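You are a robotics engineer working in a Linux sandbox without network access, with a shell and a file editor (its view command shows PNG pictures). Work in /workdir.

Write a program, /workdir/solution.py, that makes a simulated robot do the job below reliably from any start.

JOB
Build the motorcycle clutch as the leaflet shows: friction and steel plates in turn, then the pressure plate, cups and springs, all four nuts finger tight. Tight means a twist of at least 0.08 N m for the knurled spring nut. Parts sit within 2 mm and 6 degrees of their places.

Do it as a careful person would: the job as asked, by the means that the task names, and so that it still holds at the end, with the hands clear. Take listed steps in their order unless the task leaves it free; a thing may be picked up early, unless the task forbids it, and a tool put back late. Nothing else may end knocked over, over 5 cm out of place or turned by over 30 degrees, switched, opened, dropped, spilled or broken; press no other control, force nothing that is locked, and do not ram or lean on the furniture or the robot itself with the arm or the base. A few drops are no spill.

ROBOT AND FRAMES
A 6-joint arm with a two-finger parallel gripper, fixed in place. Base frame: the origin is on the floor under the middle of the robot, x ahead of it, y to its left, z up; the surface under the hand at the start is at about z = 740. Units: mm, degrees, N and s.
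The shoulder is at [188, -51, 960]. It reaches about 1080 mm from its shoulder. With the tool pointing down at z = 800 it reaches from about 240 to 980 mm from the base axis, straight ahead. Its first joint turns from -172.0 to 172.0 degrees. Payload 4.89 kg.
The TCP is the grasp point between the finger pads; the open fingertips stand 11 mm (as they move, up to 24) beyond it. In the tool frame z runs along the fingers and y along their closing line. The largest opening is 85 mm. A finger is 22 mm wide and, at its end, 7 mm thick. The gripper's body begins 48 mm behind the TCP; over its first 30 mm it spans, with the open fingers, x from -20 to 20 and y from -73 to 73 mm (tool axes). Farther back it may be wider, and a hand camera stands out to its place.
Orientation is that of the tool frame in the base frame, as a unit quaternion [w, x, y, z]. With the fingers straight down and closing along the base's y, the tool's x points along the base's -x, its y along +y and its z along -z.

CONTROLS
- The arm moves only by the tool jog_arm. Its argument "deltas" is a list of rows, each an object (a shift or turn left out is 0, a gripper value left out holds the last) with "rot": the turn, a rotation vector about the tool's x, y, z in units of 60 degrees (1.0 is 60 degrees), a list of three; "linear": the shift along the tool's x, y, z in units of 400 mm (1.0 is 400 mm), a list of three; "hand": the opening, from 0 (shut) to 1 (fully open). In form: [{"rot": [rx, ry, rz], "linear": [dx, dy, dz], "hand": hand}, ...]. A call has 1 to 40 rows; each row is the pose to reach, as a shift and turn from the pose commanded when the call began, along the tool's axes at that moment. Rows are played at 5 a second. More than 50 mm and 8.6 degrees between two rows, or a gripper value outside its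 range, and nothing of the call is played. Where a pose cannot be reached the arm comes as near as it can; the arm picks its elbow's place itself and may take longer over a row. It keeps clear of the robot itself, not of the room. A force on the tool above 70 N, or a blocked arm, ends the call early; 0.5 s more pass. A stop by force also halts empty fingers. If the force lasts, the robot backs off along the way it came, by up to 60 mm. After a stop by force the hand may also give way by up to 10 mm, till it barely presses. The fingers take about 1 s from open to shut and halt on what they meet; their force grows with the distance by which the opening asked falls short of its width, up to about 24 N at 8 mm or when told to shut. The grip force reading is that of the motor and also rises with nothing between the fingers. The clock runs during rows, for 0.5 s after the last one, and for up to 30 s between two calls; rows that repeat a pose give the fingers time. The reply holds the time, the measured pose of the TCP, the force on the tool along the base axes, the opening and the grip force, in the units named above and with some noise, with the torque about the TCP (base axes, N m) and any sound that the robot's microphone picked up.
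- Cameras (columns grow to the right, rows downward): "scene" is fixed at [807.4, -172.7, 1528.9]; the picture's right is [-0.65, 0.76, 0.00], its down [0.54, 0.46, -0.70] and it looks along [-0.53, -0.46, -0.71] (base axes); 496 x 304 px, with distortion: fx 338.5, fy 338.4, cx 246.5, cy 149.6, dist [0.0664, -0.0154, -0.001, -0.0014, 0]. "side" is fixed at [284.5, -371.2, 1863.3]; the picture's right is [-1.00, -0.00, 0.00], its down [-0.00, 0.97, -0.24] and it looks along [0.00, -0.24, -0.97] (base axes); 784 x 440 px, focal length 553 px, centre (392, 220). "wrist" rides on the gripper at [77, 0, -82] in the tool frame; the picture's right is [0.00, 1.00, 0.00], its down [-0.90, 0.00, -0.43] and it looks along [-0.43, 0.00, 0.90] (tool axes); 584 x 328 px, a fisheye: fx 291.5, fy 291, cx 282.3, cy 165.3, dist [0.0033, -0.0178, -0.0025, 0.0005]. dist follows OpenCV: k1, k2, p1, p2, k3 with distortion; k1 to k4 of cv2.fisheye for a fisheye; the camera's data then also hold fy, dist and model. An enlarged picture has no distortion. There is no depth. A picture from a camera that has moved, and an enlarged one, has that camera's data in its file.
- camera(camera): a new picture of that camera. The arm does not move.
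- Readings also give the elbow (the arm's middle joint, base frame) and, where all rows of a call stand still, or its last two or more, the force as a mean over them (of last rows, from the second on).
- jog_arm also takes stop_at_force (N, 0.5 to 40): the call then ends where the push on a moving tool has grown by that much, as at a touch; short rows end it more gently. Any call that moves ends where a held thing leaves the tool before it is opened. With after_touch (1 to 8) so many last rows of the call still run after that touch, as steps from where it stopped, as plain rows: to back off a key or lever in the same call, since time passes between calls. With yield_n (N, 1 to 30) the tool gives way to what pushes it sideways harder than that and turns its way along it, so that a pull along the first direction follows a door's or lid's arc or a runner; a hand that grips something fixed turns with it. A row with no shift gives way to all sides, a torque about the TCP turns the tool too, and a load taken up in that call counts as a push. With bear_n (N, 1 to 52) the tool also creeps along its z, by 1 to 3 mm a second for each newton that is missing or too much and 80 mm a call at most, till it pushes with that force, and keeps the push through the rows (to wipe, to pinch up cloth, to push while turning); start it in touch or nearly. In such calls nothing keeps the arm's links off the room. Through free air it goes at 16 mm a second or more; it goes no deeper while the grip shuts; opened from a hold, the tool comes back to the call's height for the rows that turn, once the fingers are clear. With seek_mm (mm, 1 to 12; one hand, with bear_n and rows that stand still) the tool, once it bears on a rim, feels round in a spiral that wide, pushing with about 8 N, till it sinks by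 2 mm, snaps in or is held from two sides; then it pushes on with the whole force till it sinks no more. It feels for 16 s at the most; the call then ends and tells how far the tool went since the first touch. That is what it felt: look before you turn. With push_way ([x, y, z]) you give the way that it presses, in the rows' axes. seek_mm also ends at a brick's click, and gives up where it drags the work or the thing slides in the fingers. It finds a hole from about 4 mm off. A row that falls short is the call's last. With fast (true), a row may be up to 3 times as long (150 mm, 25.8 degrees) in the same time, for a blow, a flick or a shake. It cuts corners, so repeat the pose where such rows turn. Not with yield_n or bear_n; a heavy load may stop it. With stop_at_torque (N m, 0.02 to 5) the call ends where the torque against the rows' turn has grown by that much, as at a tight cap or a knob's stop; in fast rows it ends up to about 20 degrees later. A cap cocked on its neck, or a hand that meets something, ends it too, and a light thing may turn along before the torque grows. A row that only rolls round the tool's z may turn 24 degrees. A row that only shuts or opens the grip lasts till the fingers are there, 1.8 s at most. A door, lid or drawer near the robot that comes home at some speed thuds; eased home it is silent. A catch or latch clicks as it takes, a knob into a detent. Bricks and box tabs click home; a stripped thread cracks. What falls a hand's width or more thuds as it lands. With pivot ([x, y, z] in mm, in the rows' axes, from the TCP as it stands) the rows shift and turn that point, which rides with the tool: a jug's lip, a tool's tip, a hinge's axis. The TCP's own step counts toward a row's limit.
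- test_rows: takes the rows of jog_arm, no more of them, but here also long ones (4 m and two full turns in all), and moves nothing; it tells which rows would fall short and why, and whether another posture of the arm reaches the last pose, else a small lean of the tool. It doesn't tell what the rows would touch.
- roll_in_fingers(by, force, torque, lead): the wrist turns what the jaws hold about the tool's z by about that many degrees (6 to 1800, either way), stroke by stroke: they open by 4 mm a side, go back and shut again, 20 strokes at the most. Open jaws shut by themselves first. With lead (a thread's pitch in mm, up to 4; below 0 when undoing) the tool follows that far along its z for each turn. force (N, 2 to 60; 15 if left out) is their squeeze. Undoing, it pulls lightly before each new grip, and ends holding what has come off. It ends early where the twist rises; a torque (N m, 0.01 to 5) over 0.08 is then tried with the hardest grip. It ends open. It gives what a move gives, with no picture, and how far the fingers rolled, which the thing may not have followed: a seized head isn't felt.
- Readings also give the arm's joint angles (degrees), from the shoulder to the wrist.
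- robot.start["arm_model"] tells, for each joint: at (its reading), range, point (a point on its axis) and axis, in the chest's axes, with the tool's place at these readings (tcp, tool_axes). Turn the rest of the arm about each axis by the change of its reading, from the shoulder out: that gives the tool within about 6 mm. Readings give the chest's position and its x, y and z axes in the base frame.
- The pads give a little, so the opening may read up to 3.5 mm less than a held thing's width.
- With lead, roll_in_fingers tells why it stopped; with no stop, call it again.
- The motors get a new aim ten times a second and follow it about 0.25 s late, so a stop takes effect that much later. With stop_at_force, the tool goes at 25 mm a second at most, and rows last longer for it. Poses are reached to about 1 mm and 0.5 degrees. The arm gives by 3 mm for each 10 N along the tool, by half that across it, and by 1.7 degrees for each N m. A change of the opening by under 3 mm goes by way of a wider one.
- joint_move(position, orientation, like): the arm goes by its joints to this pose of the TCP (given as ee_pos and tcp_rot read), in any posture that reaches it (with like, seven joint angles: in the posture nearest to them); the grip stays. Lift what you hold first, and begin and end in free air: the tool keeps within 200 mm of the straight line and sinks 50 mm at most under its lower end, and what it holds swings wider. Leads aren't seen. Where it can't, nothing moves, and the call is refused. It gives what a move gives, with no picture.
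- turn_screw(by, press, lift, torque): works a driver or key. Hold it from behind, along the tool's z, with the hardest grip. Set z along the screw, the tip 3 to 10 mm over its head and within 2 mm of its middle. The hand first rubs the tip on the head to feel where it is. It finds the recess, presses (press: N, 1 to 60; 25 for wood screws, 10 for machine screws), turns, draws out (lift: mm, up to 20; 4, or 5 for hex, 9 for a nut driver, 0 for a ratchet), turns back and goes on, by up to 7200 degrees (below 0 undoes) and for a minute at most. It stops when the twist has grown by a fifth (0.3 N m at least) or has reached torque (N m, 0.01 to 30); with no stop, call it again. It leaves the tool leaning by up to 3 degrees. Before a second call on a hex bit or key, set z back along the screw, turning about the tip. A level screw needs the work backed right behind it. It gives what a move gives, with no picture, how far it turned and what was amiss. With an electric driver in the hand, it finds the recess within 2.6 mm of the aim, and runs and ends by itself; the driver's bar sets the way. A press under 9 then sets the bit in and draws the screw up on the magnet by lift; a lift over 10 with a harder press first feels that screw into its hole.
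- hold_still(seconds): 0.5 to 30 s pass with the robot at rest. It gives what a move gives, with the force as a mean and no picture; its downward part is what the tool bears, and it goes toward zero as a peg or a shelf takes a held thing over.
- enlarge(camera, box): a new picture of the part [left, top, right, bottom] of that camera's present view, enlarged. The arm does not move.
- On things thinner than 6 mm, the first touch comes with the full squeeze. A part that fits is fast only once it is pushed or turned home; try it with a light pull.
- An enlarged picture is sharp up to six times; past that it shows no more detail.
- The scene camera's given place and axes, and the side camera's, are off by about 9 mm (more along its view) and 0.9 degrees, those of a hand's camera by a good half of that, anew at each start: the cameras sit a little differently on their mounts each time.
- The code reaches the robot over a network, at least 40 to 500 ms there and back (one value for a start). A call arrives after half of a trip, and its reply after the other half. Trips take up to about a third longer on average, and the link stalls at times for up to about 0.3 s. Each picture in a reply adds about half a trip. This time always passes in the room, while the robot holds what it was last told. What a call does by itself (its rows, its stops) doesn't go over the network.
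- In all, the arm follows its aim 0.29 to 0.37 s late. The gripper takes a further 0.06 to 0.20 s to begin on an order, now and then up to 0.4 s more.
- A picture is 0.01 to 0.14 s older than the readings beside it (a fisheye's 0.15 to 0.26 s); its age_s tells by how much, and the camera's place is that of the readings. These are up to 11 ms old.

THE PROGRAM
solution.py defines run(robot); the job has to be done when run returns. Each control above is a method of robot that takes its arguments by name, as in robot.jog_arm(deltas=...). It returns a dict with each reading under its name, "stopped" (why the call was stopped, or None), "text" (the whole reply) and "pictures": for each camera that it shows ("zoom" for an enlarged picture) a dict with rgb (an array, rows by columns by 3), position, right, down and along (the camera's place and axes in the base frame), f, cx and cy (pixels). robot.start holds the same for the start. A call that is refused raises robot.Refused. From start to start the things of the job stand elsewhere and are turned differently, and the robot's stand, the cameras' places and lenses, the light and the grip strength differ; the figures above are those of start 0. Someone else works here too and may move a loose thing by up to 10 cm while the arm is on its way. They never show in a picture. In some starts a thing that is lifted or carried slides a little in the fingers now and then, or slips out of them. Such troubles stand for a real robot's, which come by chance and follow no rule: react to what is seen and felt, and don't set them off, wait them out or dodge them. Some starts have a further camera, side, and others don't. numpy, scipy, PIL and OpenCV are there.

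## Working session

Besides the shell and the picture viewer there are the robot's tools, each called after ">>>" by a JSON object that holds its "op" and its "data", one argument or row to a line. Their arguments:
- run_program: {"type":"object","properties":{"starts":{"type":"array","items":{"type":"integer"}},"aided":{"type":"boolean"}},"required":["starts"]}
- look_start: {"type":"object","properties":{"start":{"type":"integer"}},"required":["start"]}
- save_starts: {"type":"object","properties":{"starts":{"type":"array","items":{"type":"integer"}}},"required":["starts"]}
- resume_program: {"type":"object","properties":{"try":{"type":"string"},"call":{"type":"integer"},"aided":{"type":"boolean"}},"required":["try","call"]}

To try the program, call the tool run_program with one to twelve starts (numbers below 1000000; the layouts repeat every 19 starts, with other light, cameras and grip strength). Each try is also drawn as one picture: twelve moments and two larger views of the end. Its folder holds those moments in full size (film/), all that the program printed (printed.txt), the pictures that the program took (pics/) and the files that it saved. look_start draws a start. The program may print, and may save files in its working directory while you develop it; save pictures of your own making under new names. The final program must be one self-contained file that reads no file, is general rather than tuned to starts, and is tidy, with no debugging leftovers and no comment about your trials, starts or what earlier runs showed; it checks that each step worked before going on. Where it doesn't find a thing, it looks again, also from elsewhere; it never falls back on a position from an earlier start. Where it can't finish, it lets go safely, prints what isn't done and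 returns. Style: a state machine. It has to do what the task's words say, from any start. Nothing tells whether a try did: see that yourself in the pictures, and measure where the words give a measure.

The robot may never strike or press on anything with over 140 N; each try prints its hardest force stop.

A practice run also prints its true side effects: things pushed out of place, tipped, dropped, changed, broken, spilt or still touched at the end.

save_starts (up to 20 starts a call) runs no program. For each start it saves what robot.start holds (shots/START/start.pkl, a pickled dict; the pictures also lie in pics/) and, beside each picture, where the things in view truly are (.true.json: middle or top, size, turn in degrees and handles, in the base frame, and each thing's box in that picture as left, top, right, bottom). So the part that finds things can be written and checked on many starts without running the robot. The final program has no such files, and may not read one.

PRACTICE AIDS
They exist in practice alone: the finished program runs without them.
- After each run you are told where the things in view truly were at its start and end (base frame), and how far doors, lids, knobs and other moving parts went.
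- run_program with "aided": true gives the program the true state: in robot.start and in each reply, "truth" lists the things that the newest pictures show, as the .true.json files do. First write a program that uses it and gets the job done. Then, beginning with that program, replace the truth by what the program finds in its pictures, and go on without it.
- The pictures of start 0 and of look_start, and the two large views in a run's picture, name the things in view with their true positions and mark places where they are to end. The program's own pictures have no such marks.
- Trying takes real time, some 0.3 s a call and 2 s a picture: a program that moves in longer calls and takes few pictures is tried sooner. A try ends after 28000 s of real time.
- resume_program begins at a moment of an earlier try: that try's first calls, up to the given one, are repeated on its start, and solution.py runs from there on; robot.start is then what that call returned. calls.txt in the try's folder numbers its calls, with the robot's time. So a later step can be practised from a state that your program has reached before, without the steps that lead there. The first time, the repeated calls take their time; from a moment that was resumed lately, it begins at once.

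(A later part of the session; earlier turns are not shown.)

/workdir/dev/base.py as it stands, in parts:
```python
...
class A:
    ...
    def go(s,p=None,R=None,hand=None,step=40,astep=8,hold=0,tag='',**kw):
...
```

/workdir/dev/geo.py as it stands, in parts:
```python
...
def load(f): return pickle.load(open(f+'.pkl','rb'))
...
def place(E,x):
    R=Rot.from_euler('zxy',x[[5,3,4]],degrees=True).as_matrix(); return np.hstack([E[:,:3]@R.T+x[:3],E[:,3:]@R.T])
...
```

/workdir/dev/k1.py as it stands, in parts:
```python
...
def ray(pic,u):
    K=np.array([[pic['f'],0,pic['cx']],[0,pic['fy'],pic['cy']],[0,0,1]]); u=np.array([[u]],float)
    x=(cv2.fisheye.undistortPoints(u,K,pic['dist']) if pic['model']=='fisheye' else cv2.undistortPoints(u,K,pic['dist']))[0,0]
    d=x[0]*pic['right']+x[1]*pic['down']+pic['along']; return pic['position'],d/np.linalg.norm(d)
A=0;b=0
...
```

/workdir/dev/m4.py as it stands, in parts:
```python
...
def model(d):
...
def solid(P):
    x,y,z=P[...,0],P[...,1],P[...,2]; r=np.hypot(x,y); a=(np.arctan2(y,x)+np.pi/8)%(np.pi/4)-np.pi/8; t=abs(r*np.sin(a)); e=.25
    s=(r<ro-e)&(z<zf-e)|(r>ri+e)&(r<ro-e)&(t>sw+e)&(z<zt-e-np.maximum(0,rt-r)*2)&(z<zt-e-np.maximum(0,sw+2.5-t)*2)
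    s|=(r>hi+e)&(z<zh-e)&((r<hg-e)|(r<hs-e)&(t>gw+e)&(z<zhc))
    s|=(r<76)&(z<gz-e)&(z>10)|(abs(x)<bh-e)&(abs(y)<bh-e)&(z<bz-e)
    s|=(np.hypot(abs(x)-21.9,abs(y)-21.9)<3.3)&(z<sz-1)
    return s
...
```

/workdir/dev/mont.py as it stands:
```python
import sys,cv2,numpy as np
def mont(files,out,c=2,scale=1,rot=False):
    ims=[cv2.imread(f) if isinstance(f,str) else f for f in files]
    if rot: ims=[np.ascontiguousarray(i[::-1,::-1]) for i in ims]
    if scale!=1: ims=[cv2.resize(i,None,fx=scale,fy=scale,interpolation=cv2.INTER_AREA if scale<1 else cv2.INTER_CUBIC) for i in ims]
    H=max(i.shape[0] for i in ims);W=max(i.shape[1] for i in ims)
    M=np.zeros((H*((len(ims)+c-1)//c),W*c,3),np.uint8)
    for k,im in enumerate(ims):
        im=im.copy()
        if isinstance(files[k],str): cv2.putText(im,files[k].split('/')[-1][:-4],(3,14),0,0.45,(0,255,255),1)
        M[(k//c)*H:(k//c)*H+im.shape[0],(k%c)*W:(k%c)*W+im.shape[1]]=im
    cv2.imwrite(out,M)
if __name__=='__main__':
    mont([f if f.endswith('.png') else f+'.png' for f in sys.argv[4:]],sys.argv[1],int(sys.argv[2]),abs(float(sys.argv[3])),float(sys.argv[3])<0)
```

View /workdir/v/a.png

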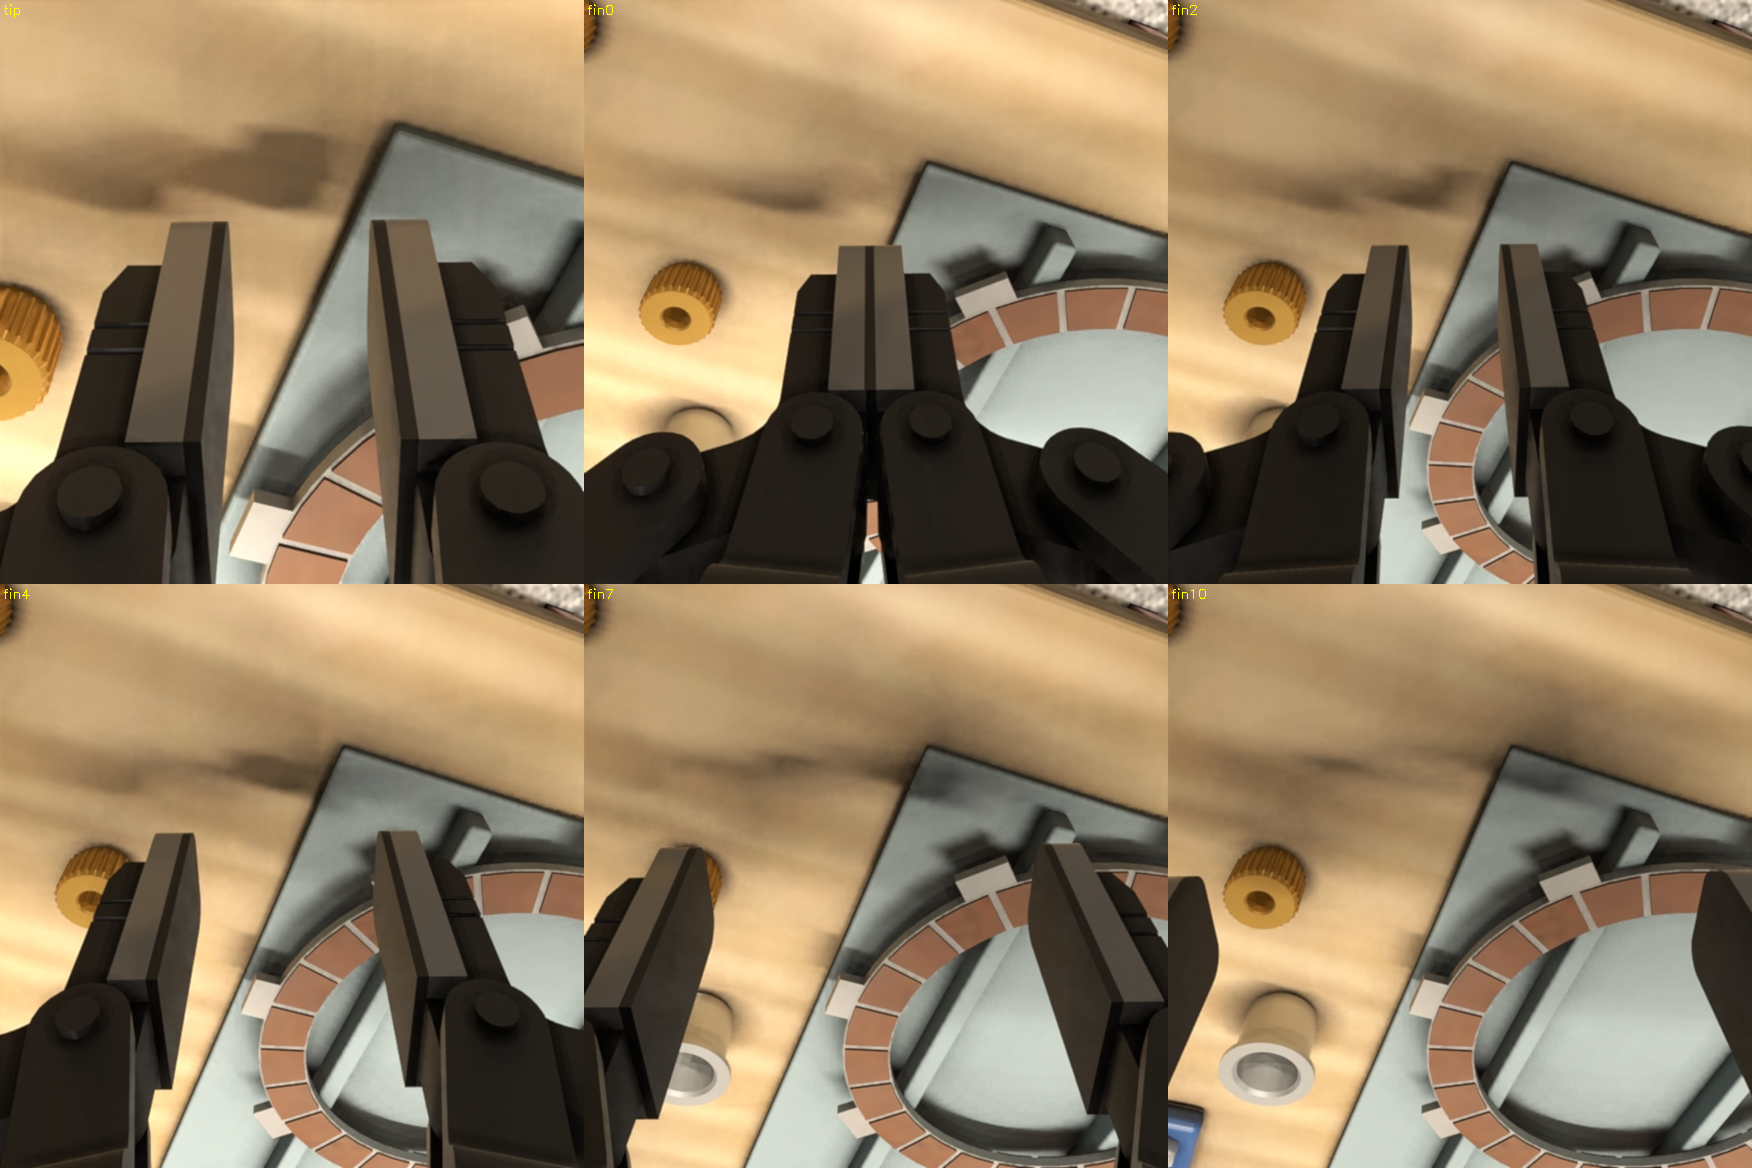

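```bash
mkdir -p /workdir/src; cd /workdir/src; cat > 10_geometry.py <<'EOF'
"""Builds the motorcycle clutch: plates, pressure plate, cups, springs and nuts.

The hand camera is calibrated on the clutch basket; every part is then found by fitting its
edges in enlarged pictures, on the bench, in the fingers and again in its place.
Units are mm, degrees, N and N m; poses are 4 x 4 matrices in the base frame.
"""
import itertools

import cv2
import numpy as np
from scipy.optimize import least_squares
from scipy.spatial.transform import Rotation

UP = np.array([0.0, 0.0, 1.0])
ROUGH_BENCH_Z = 740.0


class Trouble(Exception):
    """A step did not work; the state machine looks again and has another go."""


# ---------------------------------------------------------------- geometry

def turn(vector):
    return Rotation.from_rotvec(vector, degrees=True).as_matrix()


def turn_vector(matrix):
    return Rotation.from_matrix(matrix).as_rotvec(degrees=True)


def rot_z(angle):
    return turn([0.0, 0.0, angle])


def heading(angle):
    return np.array([np.cos(np.radians(angle)), np.sin(np.radians(angle)), 0.0])


def bearing(vector):
    return float(np.degrees(np.arctan2(vector[1], vector[0])))


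def wrap(angle, period=360.0):
    return (angle + period / 2) % period - period / 2


def pose(position=(0.0, 0.0, 0.0), rotation=None):
    frame = np.eye(4)
    frame[:3, 3] = position
    if rotation is not None:
        frame[:3, :3] = rotation
    return frame


def inverse(frame):
    return pose(-frame[:3, :3].T @ frame[:3, 3], frame[:3, :3].T)


def apply(frame, points):
    return np.asarray(points, float) @ frame[:3, :3].T + frame[:3, 3]


def shifted(frame, offset):
    return pose(frame[:3, 3] + offset, frame[:3, :3])


def tilt_of(frame):
    return float(np.degrees(np.arccos(np.clip(frame[2, 2], -1, 1))))


def yaw_of(frame):
    return bearing([frame[0, 0] + frame[1, 1], frame[1, 0] - frame[0, 1]])


def span(a, b):
    """Horizontal distance between two points."""
    return float(np.hypot(a[0] - b[0], a[1] - b[1]))


def between(a, b, share):
    rotation = a[:3, :3] @ turn(turn_vector(a[:3, :3].T @ b[:3, :3]) * share)
    return pose(a[:3, 3] + (b[:3, 3] - a[:3, 3]) * share, rotation)


def tool_down(yaw, lean=0.0):
    """Tool axes with the fingers down, closing across `yaw`, leaning about the closing line."""
    return rot_z(yaw) @ np.diag([-1.0, 1.0, -1.0]) @ turn([0.0, lean, 0.0])
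EOF
cat > 20_robot_model.py <<'EOF'


# ---------------------------------------------------------------- the robot's shape and reach

SHOULDER = np.array([60.0, 0.0, 960.0])
UPPER_ARM, FOREARM, SIDE_OFFSET, WRIST_OFFSET, TOOL_LENGTH = 425.0, 392.0, 134.0, 100.0, 242.0
POST = np.array([-97.0, -168.0])
MAX_OPENING = 85.0


def tip_length(opening):
    """How far the fingertips stand beyond the TCP."""
    return 11.0 + np.sqrt(57.5 ** 2 - (opening / 2 - 5.5) ** 2) - 44.1


def finger_boxes(opening):
    """The gripper as boxes (half width, inner y, outer y, near z, far z) of its +y side."""
    y, tip = opening / 2, tip_length(opening)
    return [(11.0, y, y + 7.5, tip - 38, tip),
            (8.0, y, y + 15.0, tip - 38, tip - 6),
            (20.0, max(y - 8, 0.0), y + 24.0, tip - 60, tip - 36),
            (15.0, y, 0.5 * y + 52.0, tip - 85, tip - 43)]


def hand_points(opening, squeezed):
    """Points on the hand's hull in the tool frame, with the space that the fingers close over."""
    points = []
    for half, inner, outer, near, far in finger_boxes(opening):
        inner = min(inner, squeezed / 2)
        counts = (5, 4, 3) if half < 12 else (3, 4, 2)
        for side in (-1, 1):
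            points += itertools.product(np.linspace(-half, half, counts[0]),
                                        side * np.linspace(inner, outer, counts[1]),
                                        np.linspace(far, near, counts[2]))
    points += itertools.product((-38, 0, 38), (-73, -35, 0, 35, 73), (-48, -80))
    points += itertools.product((55, 105), (-30, 0, 30), (-70, -110))
    points += itertools.product((-60, 0, 60), (-60, 0, 60), (-170, -300))
    return np.array(points, float)


def arm_coordinates(frames):
    """Per pose: first joint, wrist radius, TCP height, two leans and the last joint."""
    frames = np.asarray(frames).reshape(-1, 4, 4)
    x, z = frames[:, :3, 0], frames[:, :3, 2]
    wrist = frames[:, :3, 3] - z * TOOL_LENGTH - SHOULDER
    radius = np.sqrt(np.maximum(wrist[:, 0] ** 2 + wrist[:, 1] ** 2 - SIDE_OFFSET ** 2, 1.0))
    first = np.arctan2(wrist[:, 1], wrist[:, 0]) - np.arctan2(SIDE_OFFSET, radius)
    outward = np.stack([np.cos(first), np.sin(first), 0 * first], 1)
    left = np.cross(UP, outward)
    link = np.cross(z, left)
    link /= np.linalg.norm(link, axis=1, keepdims=True)
    pitch = np.arctan2(link[:, 2], (link * outward).sum(1))
    roll = np.arcsin(np.clip((z * left).sum(1), -1, 1))
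    last = np.arctan2((np.cross(x, link) * z).sum(1), -(link * x).sum(1))
    return np.stack([np.degrees(first), radius, frames[:, 2, 3],
                     np.degrees(pitch), np.degrees(roll), np.degrees(last)], 1)


def frames_from(coordinates):
    """The inverse of arm_coordinates."""
    first, radius, height, pitch, roll, last = np.atleast_2d(coordinates).T
    base = Rotation.from_euler('z', first[:, None], degrees=True).as_matrix()
    hand = Rotation.from_euler('YXZ', np.stack([-pitch, -roll, last], 1), degrees=True).as_matrix()
    frames = np.tile(np.eye(4), (len(first), 1, 1))
    frames[:, :3, :3] = base @ tool_down(0) @ hand
    frames[:, :3, 3] = (SHOULDER + base[:, :, 0] * radius[:, None] + base[:, :, 1] * SIDE_OFFSET
                        + frames[:, :3, 2] * TOOL_LENGTH)
    frames[:, 2, 3] = height
    return frames


def reach_margin(frames):
    """Per pose, roughly in mm: room to the arm's limits and to the post on its stand."""
    frames = np.asarray(frames).reshape(-1, 4, 4)
    first, radius, height, pitch, _, last = arm_coordinates(frames).T
    out = radius - WRIST_OFFSET * np.cos(np.radians(pitch))
    up = (height - frames[:, 2, 2] * TOOL_LENGTH - SHOULDER[2]
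          - WRIST_OFFSET * np.sin(np.radians(pitch)))
    distance = np.hypot(out, up)
    cosine = (UPPER_ARM ** 2 + distance ** 2 - FOREARM ** 2) / (2 * UPPER_ARM * distance)
    elbow = UPPER_ARM * np.cos(np.arctan2(up, out) + np.arccos(np.clip(cosine, -1, 1)))
    share = np.linspace(0, 1, 15)
    along = elbow[:, None] + (out - elbow)[:, None] * share
    post = POST - SHOULDER[:2]
    c, s = np.cos(np.radians(first))[:, None], np.sin(np.radians(first))[:, None]
    gap = np.hypot(post[0] * c + post[1] * s - along, post[1] * c - post[0] * s - 7.0)
    past_post = (gap - 102.0 - 10.0 * np.minimum(1, 8 * share)).min(1)
    return np.min([past_post, UPPER_ARM + FOREARM - 7.0 - distance, out - 160.0,
                   2 * (168.0 - abs(last)), 5 * (first + 142.0), 5 * (165.0 - first)], 0)
EOF
cat > 30_vision.py <<'EOF'


# ---------------------------------------------------------------- pictures

def camera_frame(picture):
    axes = np.stack([picture['right'], picture['down'], picture['along']], 1).astype(float)
    u, _, v = np.linalg.svd(axes)
    return pose(np.asarray(picture['position'], float), u @ v)


def lens_project(picture, points):
    """Pixels of points given in the camera's own frame."""
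    x, y, z = points[..., 0], points[..., 1], points[..., 2]
    k = picture.get('dist')
    if picture.get('model') == 'fisheye':
        radius = np.maximum(np.hypot(x, y), 1e-9)
        angle = np.arctan2(radius, z)
        scale = angle * np.polyval([k[3], k[2], k[1], k[0], 1.0], angle ** 2) / radius
    else:
        scale = 1 / np.maximum(z, 1e-3)
        if k is not None:
            square = np.minimum((x * x + y * y) * scale ** 2, 1.5)
            scale = scale * (1 + k[0] * square + k[1] * square ** 2)
    return np.stack([picture['cx'] + picture['f'] * x * scale,
                     picture['cy'] + picture.get('fy', picture['f']) * y * scale], -1)


def sample(image, pixels, border=cv2.BORDER_REPLICATE):
    pixels = np.asarray(pixels, np.float32)
    grid = pixels if pixels.ndim == 3 else pixels[None]
    values = cv2.remap(image, grid[..., 0], grid[..., 1], cv2.INTER_LINEAR, borderMode=border)
    return values if pixels.ndim == 3 else values[0]


class View:
    """A picture with its camera's pose; for the hand camera also with the tool's pose."""

    def __init__(self, picture, mount_error=None, tool=None, opening=0.0):
        self.picture = picture
        self.given = camera_frame(picture)
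        self.camera = self.given if mount_error is None else self.given @ mount_error
        self.tool = tool
        self.opening = opening
        self.rgb = cv2.GaussianBlur(np.asarray(picture['rgb'], np.float32), (0, 0), 0.7)
        self.free = self._outside_hand()

    def _outside_hand(self):
        free = np.zeros(self.rgb.shape[:2], np.uint8)
        free[2:-2, 2:-2] = 1
        if self.tool is not None:
            for (half, inner, outer, near, far), side in itertools.product(
                    finger_boxes(self.opening), (-1, 1)):
                corners = itertools.product((-half, half + 1), (side * (inner - 0.5), side * (outer + 1)),
                                            (near, far + 0.5))
                pixels = np.clip(self.project(apply(self.tool, list(corners))), -2e4, 2e4)
                cv2.fillConvexPoly(free, cv2.convexHull(pixels.astype(np.int32)), 0)
        return free

    @property
    def origin(self):
        return self.camera[:3, 3]

    def project(self, points):
        return lens_project(self.picture, (np.asarray(points, float) - self.origin) @ self.camera[:3, :3])

    def pixels_per_mm(self, point):
        return self.picture['f'] / max((point - self.origin) @ self.camera[:3, 2], 1.0)

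    def sees(self, points):
        return sample(self.free, self.project(points), cv2.BORDER_CONSTANT) > 0

    def on_plane(self, pixel, height):
        """The point at that height which a pixel of an undistorted picture shows."""
        picture = self.picture
        ray = self.camera[:3, :3] @ [pixel[0] - picture['cx'], pixel[1] - picture['cy'], picture['f']]
        return self.origin + ray * (height - self.origin[2]) / ray[2]


class Chart:
    """A view redrawn as seen from straight above a plane."""

    def __init__(self, view, frame, half, step):
        self.frame, self.step = frame, step
        self.count = int(half / step)
        ticks = np.arange(-self.count, self.count + 1) * step
        self.x, self.y = np.meshgrid(ticks, ticks)
        pixels = view.project(apply(frame, np.stack([self.x, self.y, 0 * self.x], -1)))
        shrink = step * view.pixels_per_mm(frame[:3, 3])
        source = cv2.GaussianBlur(view.rgb, (0, 0), 0.4 * shrink) if shrink > 1.5 else view.rgb
        self.rgb = sample(source, pixels)
        self.seen = sample(view.free, pixels, cv2.BORDER_CONSTANT) > 0

    def point(self, row, column):
        return apply(self.frame, [(column - self.count) * self.step, (row - self.count) * self.step, 0.0])

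    def grid(self, half):
        ticks = np.arange(-int(half / self.step), int(half / self.step) + 1) * self.step
        return np.meshgrid(ticks, ticks)


def correlate(image, kernel):
    return cv2.filter2D(image.astype(np.float32), -1, kernel.astype(np.float32),
                        borderType=cv2.BORDER_CONSTANT)


def peaks(score, floor, spacing):
    """(score, row, column) of the local maxima, best first."""
    size = 2 * int(spacing) + 1
    rows, columns = np.nonzero((score >= cv2.dilate(score, np.ones((size, size)))) & (score > floor))
    return sorted(zip(score[rows, columns].tolist(), rows, columns), reverse=True)


def shares(rgb):
    """Each channel's share of the brightness."""
    return np.moveaxis((rgb + 4) / (rgb.sum(-1, keepdims=True) + 12), -1, 0)


def soft(value, low, high):
    return np.clip((value - low) / (high - low), 0, 1)


# ---------------------------------------------------------------- edge models and their fitting

def arc(radius, z, start=0.0, end=360.0, count=48):
    """Edge samples, each a point and its tangent."""
    angle = np.radians(start + (end - start) * (np.arange(count) + 0.5) / count)
    c, s, way = np.cos(angle), np.sin(angle), np.sign(end - start)
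    return np.stack([radius * c, radius * s, 0 * c + z, -s * way, c * way, 0 * c], 1)


def line(start, end, count):
    start, way = np.array(start, float), np.subtract(end, start)
    points = start + np.outer((np.arange(count) + 0.5) / count, way)
    return np.hstack([points, np.tile(way / np.linalg.norm(way), (count, 1))])


def moved(frame, edges):
    return np.hstack([apply(frame, edges[:, :3]), edges[:, 3:] @ frame[:3, :3].T])


def around(edges, count, start=0.0):
    edges = np.vstack(edges)
    return np.vstack([moved(pose(rotation=rot_z(start + 360 * k / count)), edges) for k in range(count)])


def edge_pixels(view, edges):
    """Where the edge samples lie in the picture, and their normals there."""
    pixels = view.project(edges[:, :3])
    way = view.project(edges[:, :3] + 0.1 * edges[:, 3:]) - pixels
    way /= np.maximum(np.linalg.norm(way, axis=1, keepdims=True), 1e-9)
    return pixels, np.stack([-way[:, 1], way[:, 0]], 1)


def find_edges(view, edges, reach, signed=None):
    """Seeks each edge along its normal: the pixels found, the normals, and which were found.

    With `signed`, a colour direction, only changes that way across the edge count.
    """
    pixels, normals = edge_pixels(view, edges)
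    steps = np.arange(-np.ceil(reach) - 1.5, np.ceil(reach) + 1.51, 0.5)
    across = pixels[:, None] + normals[:, None] * steps[None, :, None]
    along = (normals[:, ::-1] * [1, -1])[:, None]
    profile = sum(sample(view.rgb, across + along * offset) for offset in (-1.5, 0, 1.5)) / 3
    change, steps = profile[:, 2:] - profile[:, :-2], steps[1:-1]
    strength = np.linalg.norm(change, axis=2) if signed is None else np.maximum(change @ signed, 0)
    middle = strength[:, 1:-1]
    crest = (middle >= strength[:, :-2]) & (middle >= strength[:, 2:])
    best = np.argmax(crest * np.sqrt(middle) * np.exp(-0.5 * (steps[1:-1] / reach) ** 2), 1) + 1
    rows = np.arange(len(best))
    before, top, after = (strength[rows, best + k] for k in (-1, 0, 1))
    offset = steps[best] + 0.25 * (before - after) / np.minimum(before - 2 * top + after, -1e-6)
    found = crest[rows, best - 1] & (top > 3.0 + 0.01 * profile.mean((1, 2)))
    return pixels + normals * np.where(found, offset, 0)[:, None], normals, found


def best_shift(view, edges, reach):
    """The shift in pixels, up to `reach`, that lays the edges on the picture's own."""
    grey = cv2.GaussianBlur(np.log(view.rgb.mean(2) + 15), (0, 0), 1.2)
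    gx, gy = cv2.Sobel(grey, -1, 1, 0) / 8, cv2.Sobel(grey, -1, 0, 1) / 8
    size = gx * gx + gy * gy + 0.015 ** 2
    field = np.dstack([(gx * gx - gy * gy) / size, 2 * gx * gy / size]) * view.free[..., None]
    pixels, normals = edge_pixels(view, edges)
    wanted = np.stack([normals[:, 0] ** 2 - normals[:, 1] ** 2, 2 * normals[:, 0] * normals[:, 1]], 1)
    ticks = np.arange(-reach, reach + 0.1, 1.5)
    shifts = np.array(list(itertools.product(ticks, ticks)))
    values = sample(field, pixels[None] + shifts[:, None], cv2.BORDER_CONSTANT)
    return shifts[np.argmax((values * wanted).sum((1, 2)))]


def nudged(frame, step):
    return pose(frame[:3, 3] + step[:3], turn(step[3:]) @ frame[:3, :3])


def fit_pose(view, model, start, sigma, reaches=(3.0, 2.0, 1.2, 0.8, 0.8)):
    """Fits a model's pose to a view, `sigma` (mm, degrees) holding it to `start`.

    Returns the pose and the share of the visible edges that agree with it.
    """
    step, frame, share = np.zeros(6), start, 0.0
    for reach in reaches:
        edges = model.edges(apply(inverse(frame), view.origin))
        edges = edges[view.sees(apply(frame, edges[:, :3]))] if len(edges) else edges
        if len(edges) < 12:
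            return frame, 0.0
        scale = view.pixels_per_mm(frame[:3, 3])
        window = max(1.5, reach * scale)
        target, normals, found = find_edges(view, moved(frame, edges), window, model.signed)

        def misfit(trial):
            return ((view.project(apply(nudged(start, trial), edges[:, :3])) - target) * normals).sum(1)

        for _ in range(4):
            error = misfit(step)
            slope = np.stack([misfit(step + 0.01 * unit) - error for unit in np.eye(6)], 1) / 0.01
            weight = found / (1 + (error / (0.3 * window)) ** 2) ** 2
            prior = 1 / np.square(sigma)
            step = step - np.linalg.solve((slope.T * weight) @ slope + np.diag(prior),
                                          (slope.T * weight) @ error + prior * step)
        frame = nudged(start, step)
        share = float(np.mean(found & (abs(misfit(step)) < max(0.9, 0.3 * scale))))
    return frame, share
EOF
cat > 40_basket.py <<'EOF'


# ---------------------------------------------------------------- the basket (origin on the bench)

FLOOR_Z, HUB_Z, WALL_Z, STUD_Z = 32.4, 55.5, 62.0, 82.0
WALL_IN, WALL_OUT, SLOT_HALF = 65.0, 70.1, 7.3
HUB_IN, GROOVE_R, SPLINE_R, GROOVE_HALF = 42.5, 45.3, 49.0, 5.45
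BASE_HALF, BASE_Z, GEAR_R, GEAR_Z, STUD_CIRCLE = 75.0, 7.0, 80.0, 27.0, 30.9


def inside_basket(points):
    x, y, z = points[..., 0], points[..., 1], points[..., 2]
    r = np.hypot(x, y)
    aside = abs(r * np.sin(np.radians(wrap(np.degrees(np.arctan2(y, x)), 45.0))))
    skin = 0.3
    top = WALL_Z - 0.5 - 2 * np.maximum(0, np.maximum(WALL_IN + 2 - r, SLOT_HALF + 2.5 - aside))
    wall = (r > WALL_IN + skin) & (aside > SLOT_HALF + skin) & (z < top)
    spline = (r < SPLINE_R - skin) & (aside > GROOVE_HALF + skin) & (z < HUB_Z - 2.5)
    hub = (r > HUB_IN + skin) & (z < HUB_Z - skin) & ((r < GROOVE_R - skin) | spline)
    corner = STUD_CIRCLE / np.sqrt(2)
    stud = (np.hypot(abs(x) - corner, abs(y) - corner) < 3.3) & (z < STUD_Z - 1)
    return (r < WALL_OUT - skin) & (wall | (z < FLOOR_Z - skin)) | hub | stud


def unhidden(edges, eye, solid, length=110.0):
    """The edges that `solid`, a test on points, does not hide from the eye."""
    way = eye - edges[:, :3]
    way /= np.linalg.norm(way, axis=1, keepdims=True)
    marks = np.arange(0.9, length, 0.9)[None, :, None]
    return edges[~solid(edges[:, None, :3] + way[:, None] * marks).any(1)]


class Basket:
    signed = None

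    def __init__(self):
        outer, inner = (np.sqrt(r * r - SLOT_HALF ** 2) for r in (WALL_OUT, WALL_IN))
        spline = np.sqrt(SPLINE_R ** 2 - GROOVE_HALF ** 2)
        sector = [arc(WALL_IN, FLOOR_Z + 0.2, 8, 37, 8), arc(WALL_OUT, FLOOR_Z + 0.2, -4.5, 4.5, 3),
                  arc(SPLINE_R, FLOOR_Z + 0.2, 8.5, 36.5, 6), arc(HUB_IN, HUB_Z, 0, 45, 8),
                  arc(GROOVE_R, HUB_Z, -4, 4, 2)]
        for side in (-1, 1):
            slot, groove = side * SLOT_HALF, side * GROOVE_HALF
            sector += [line((outer, slot, 35), (outer, slot, 55), 4),
                       line((inner, slot, 35), (inner, slot, 55), 4),
                       line((spline, groove, 35), (spline, groove, 51), 3),
                       line((65.5, slot, FLOOR_Z), (69, slot, FLOOR_Z), 2)]
        self.all = np.vstack([around(sector, 8), arc(5.5, 48.2, count=16),
                              around([arc(1.8, STUD_Z, count=8) + [STUD_CIRCLE, 0, 0, 0, 0, 0]], 4, 45)])

    def edges(self, eye):
        return unhidden(self.all, eye, inside_basket)


def spot_basket(view, middle, half, step):
    """Places where a blue square lies under a dark round middle: (score, pose), best first."""
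    chart = Chart(view, pose([middle[0], middle[1], ROUGH_BENCH_Z + BASE_Z]), half, step)
    red, green, blue = shares(chart.rgb)
    plate = soft(blue - red, 0.03, 0.14) * soft(blue - green, 0.02, 0.07) * chart.seen
    wood = soft(red - blue, 0.06, 0.14) * chart.seen
    hub = Chart(view, pose([middle[0], middle[1], ROUGH_BENCH_Z + 45]), half, step)
    level = np.median(chart.rgb.mean(2)[wood > 0.5]) if (wood > 0.5).any() else 150.0
    x, y = chart.grid(105)
    r = np.hypot(x, y)
    dark = correlate(soft(hub.rgb.mean(2) / level, 0.7, 0.4) * hub.seen, (r < 42) / (r < 42).sum())
    yaws = np.arange(0, 90, 3.0)
    scores = []
    for yaw in yaws:
        c, s, _ = heading(yaw)
        square = np.maximum(abs(x * c + y * s), abs(y * c - x * s))
        corners = (square < BASE_HALF) & (r > GEAR_R)
        border = (square > BASE_HALF + 2) & (square < BASE_HALF + 14) & (r > GEAR_R)
        scores.append(correlate(plate - 0.5 * wood, corners / corners.sum())
                      + correlate(0.5 * wood - plate, border / border.sum()))
    scores = np.array(scores) + dark
    found = []
    for score, row, column in peaks(scores.max(0), 0.75, 80 / step):
        x, y, _ = chart.point(row, column)
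        found.append((score, pose([x, y, ROUGH_BENCH_Z], rot_z(yaws[scores[:, row, column].argmax()]))))
    return found


def lock_on(view, model, guess, reach, sigma):
    """Fits a model that may be up to `reach` mm from where it is expected."""
    edges = moved(guess, model.edges(apply(inverse(guess), view.origin)))
    middle = edges[:, :3].mean(0)
    shift = best_shift(view, edges, reach * view.pixels_per_mm(middle))
    start = shifted(guess, view.on_plane(view.project(middle) + shift, middle[2]) - middle)
    return fit_pose(view, model, start, sigma)


def solve_mount(views, fits, model):
    """The hand camera's mount error and the basket's pose that explain all the views."""
    start = pose(fits[0][:3, 3], rot_z(yaw_of(fits[0])))
    sets = [model.edges(apply(inverse(fit), view.origin)) for view, fit in zip(views, fits)]
    sets = [edges[view.sees(apply(fit, edges[:, :3]))] for view, fit, edges in zip(views, fits, sets)]

    def unpack(v):
        return pose(v[:3], turn(v[3:6])), nudged(start, np.r_[v[6:9], 0, 0, v[9]])

    def misfit(v):
        error, basket = unpack(v)
        parts = [v[:6] / [12, 12, 12, 2, 2, 2]]
        for view, edges, (target, normals, found) in zip(views, sets, matches):
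            local = apply(inverse(view.given @ error) @ basket, edges[:, :3])
            parts.append(((lens_project(view.picture, local) - target) * normals).sum(1)[found])
        return np.concatenate(parts)

    values = np.zeros(10)
    for scale in (3.0, 0.6, 0.5):
        matches = [find_edges(view, moved(fit, edges), 2.0) for view, fit, edges in zip(views, fits, sets)]
        result = least_squares(misfit, values, loss='soft_l1' if scale > 1 else 'cauchy', f_scale=scale)
        values = result.x
        error, basket = unpack(values)
        fits = [view.camera @ inverse(view.given @ error) @ basket for view in views]
    return error, basket, float(np.median(abs(result.fun)))
EOF
cd /workdir; cat > dev/lib.py <<'EOF'
import glob,sys,json,pickle
sys.path.insert(0,'/workdir/dev')
for f in sorted(glob.glob('/workdir/src/[0-9]*.py')): exec(compile(open(f).read(),f,'exec'))
from mont import mont
np.set_printoptions(precision=2,suppress=True,linewidth=220)
def truth(i):
    T={}
    for c in ['scene','wrist','side']:
        for v in json.load(open(f'/workdir/shots/{i}/pics/000_{c}.true.json')).values():
            if isinstance(v,list):
                for x in v: T[(x['name'],tuple(x['centre']))]=x
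    return list(T.values())
def true_basket(i):
    f=[x for x in truth(i) if x['name']=='friction plate'][0]; return np.array(f['centre'])+rot_z(f['yaw']+180)@[-190,-163,-15]
EOF
cat > dev/t1.py <<'EOF'
from lib import *
import time
rng=np.random.default_rng(0)
q=np.array([[-90,600,800,10,-20,30],[20,500,900,-25,10,-150.]]); print(arm_coordinates(frames_from(q)))
print(arm_coordinates(pose([15.3,-524.7,843.9],tool_down(2.9))),arm_coordinates(pose([205,-778,937],tool_down(-90,25))))
for i in range(19):
    s=pickle.load(open(f'/workdir/shots/{i}/start.pkl','rb')); t=time.time()
    r=spot_basket(View(s['pictures']['scene']),[60,0],1000,4.0)
    print(i,[(round(a,2),(b[:2,3]-true_basket(i)[:2]).round(0).tolist(),round(yaw_of(b))) for a,b in r[:3]],round(time.time()-t,1))
EOF
python3 dev/t1.py
```

```text
[[ -90.  600.  800.   10.  -20.   30.]
 [  20.  500.  900.  -25.   10. -150.]]
[[-109.61  509.27  843.9    -0.      0.   -112.51]] [[-89.28 882.02 937.   -25.     0.3    0.65]]
0 [(1.36, [7.0, 20.0], 0), (1.12, [-389.0, 384.0], 0), (1.12, [-485.0, 548.0], 84)] 8.9
1 [(1.34, [5.0, 6.0], 0), (1.19, [-275.0, -230.0], 57), (1.13, [-583.0, 94.0], 0)] 6.5
2 [(1.14, [-889.0, 656.0], 36), (1.12, [7.0, -16.0], 0), (1.12, [-573.0, 616.0], 42)] 6.4
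3 [(1.31, [-3.0, -20.0], 0), (1.21, [-99.0, -20.0], 0), (1.07, [-55.0, 772.0], 42)] 8.0
4 [(1.43, [-1.0, 2.0], 0), (1.12, [-345.0, 382.0], 0), (1.1, [-485.0, 258.0], 12)] 8.4
5 [(1.2, [-7.0, 8.0], 0), (1.14, [-367.0, 840.0], 0), (1.12, [-263.0, 536.0], 6)] 6.2
6 [(1.32, [9.0, 14.0], 0), (1.1, [805.0, 454.0], 84), (1.09, [465.0, 486.0], 0)] 5.7
7 [(1.27, [2.0, 9.0], 45), (1.07, [-294.0, -511.0], 6), (1.03, [-666.0, 305.0], 60)] 6.0
8 [(1.34, [7.0, 0.0], 0), (1.1, [-93.0, 416.0], 15), (1.09, [-573.0, 108.0], 0)] 6.2
9 [(1.31, [-7.0, -16.0], 0), (1.16, [17.0, 364.0], 0), (1.08, [-603.0, 184.0], 0)] 5.7
10 [(1.31, [-5.0, -14.0], 0), (1.15, [-437.0, 538.0], 0), (1.15, [-201.0, 154.0], 0)] 5.3
11 [(1.42, [9.0, 0.0], 0), (1.1, [-579.0, 128.0], 0), (1.09, [-579.0, -48.0], 0)] 5.2
12 [(1.33, [-1.0, 0.0], 0), (1.03, [-97.0, 792.0], 54), (1.03, [-237.0, 732.0], 45)] 4.3
13 [(1.3, [-2.0, 14.0], 45), (1.14, [-834.0, 98.0], 60), (1.11, [-898.0, -246.0], 45)] 4.4
14 [(1.37, [-1.0, 12.0], 0), (1.13, [-373.0, 368.0], 0), (1.1, [-497.0, 228.0], 24)] 6.1
15 [(1.35, [-5.0, -12.0], 0), (1.16, [-945.0, -68.0], 0), (1.15, [-965.0, 84.0], 30)] 5.1
16 [(1.43, [36.0, -23.0], 0), (1.12, [-340.0, -375.0], 0), (1.11, [-436.0, -795.0], 81)] 5.3
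17 [(1.28, [-3.0, 24.0], 0), (1.14, [705.0, 220.0], 39), (1.1, [829.0, 20.0], 27)] 5.7
18 [(1.42, [19.0, -30.0], 0), (1.13, [-529.0, 478.0], 78), (1.11, [-381.0, 634.0], 0)] 5.0
```

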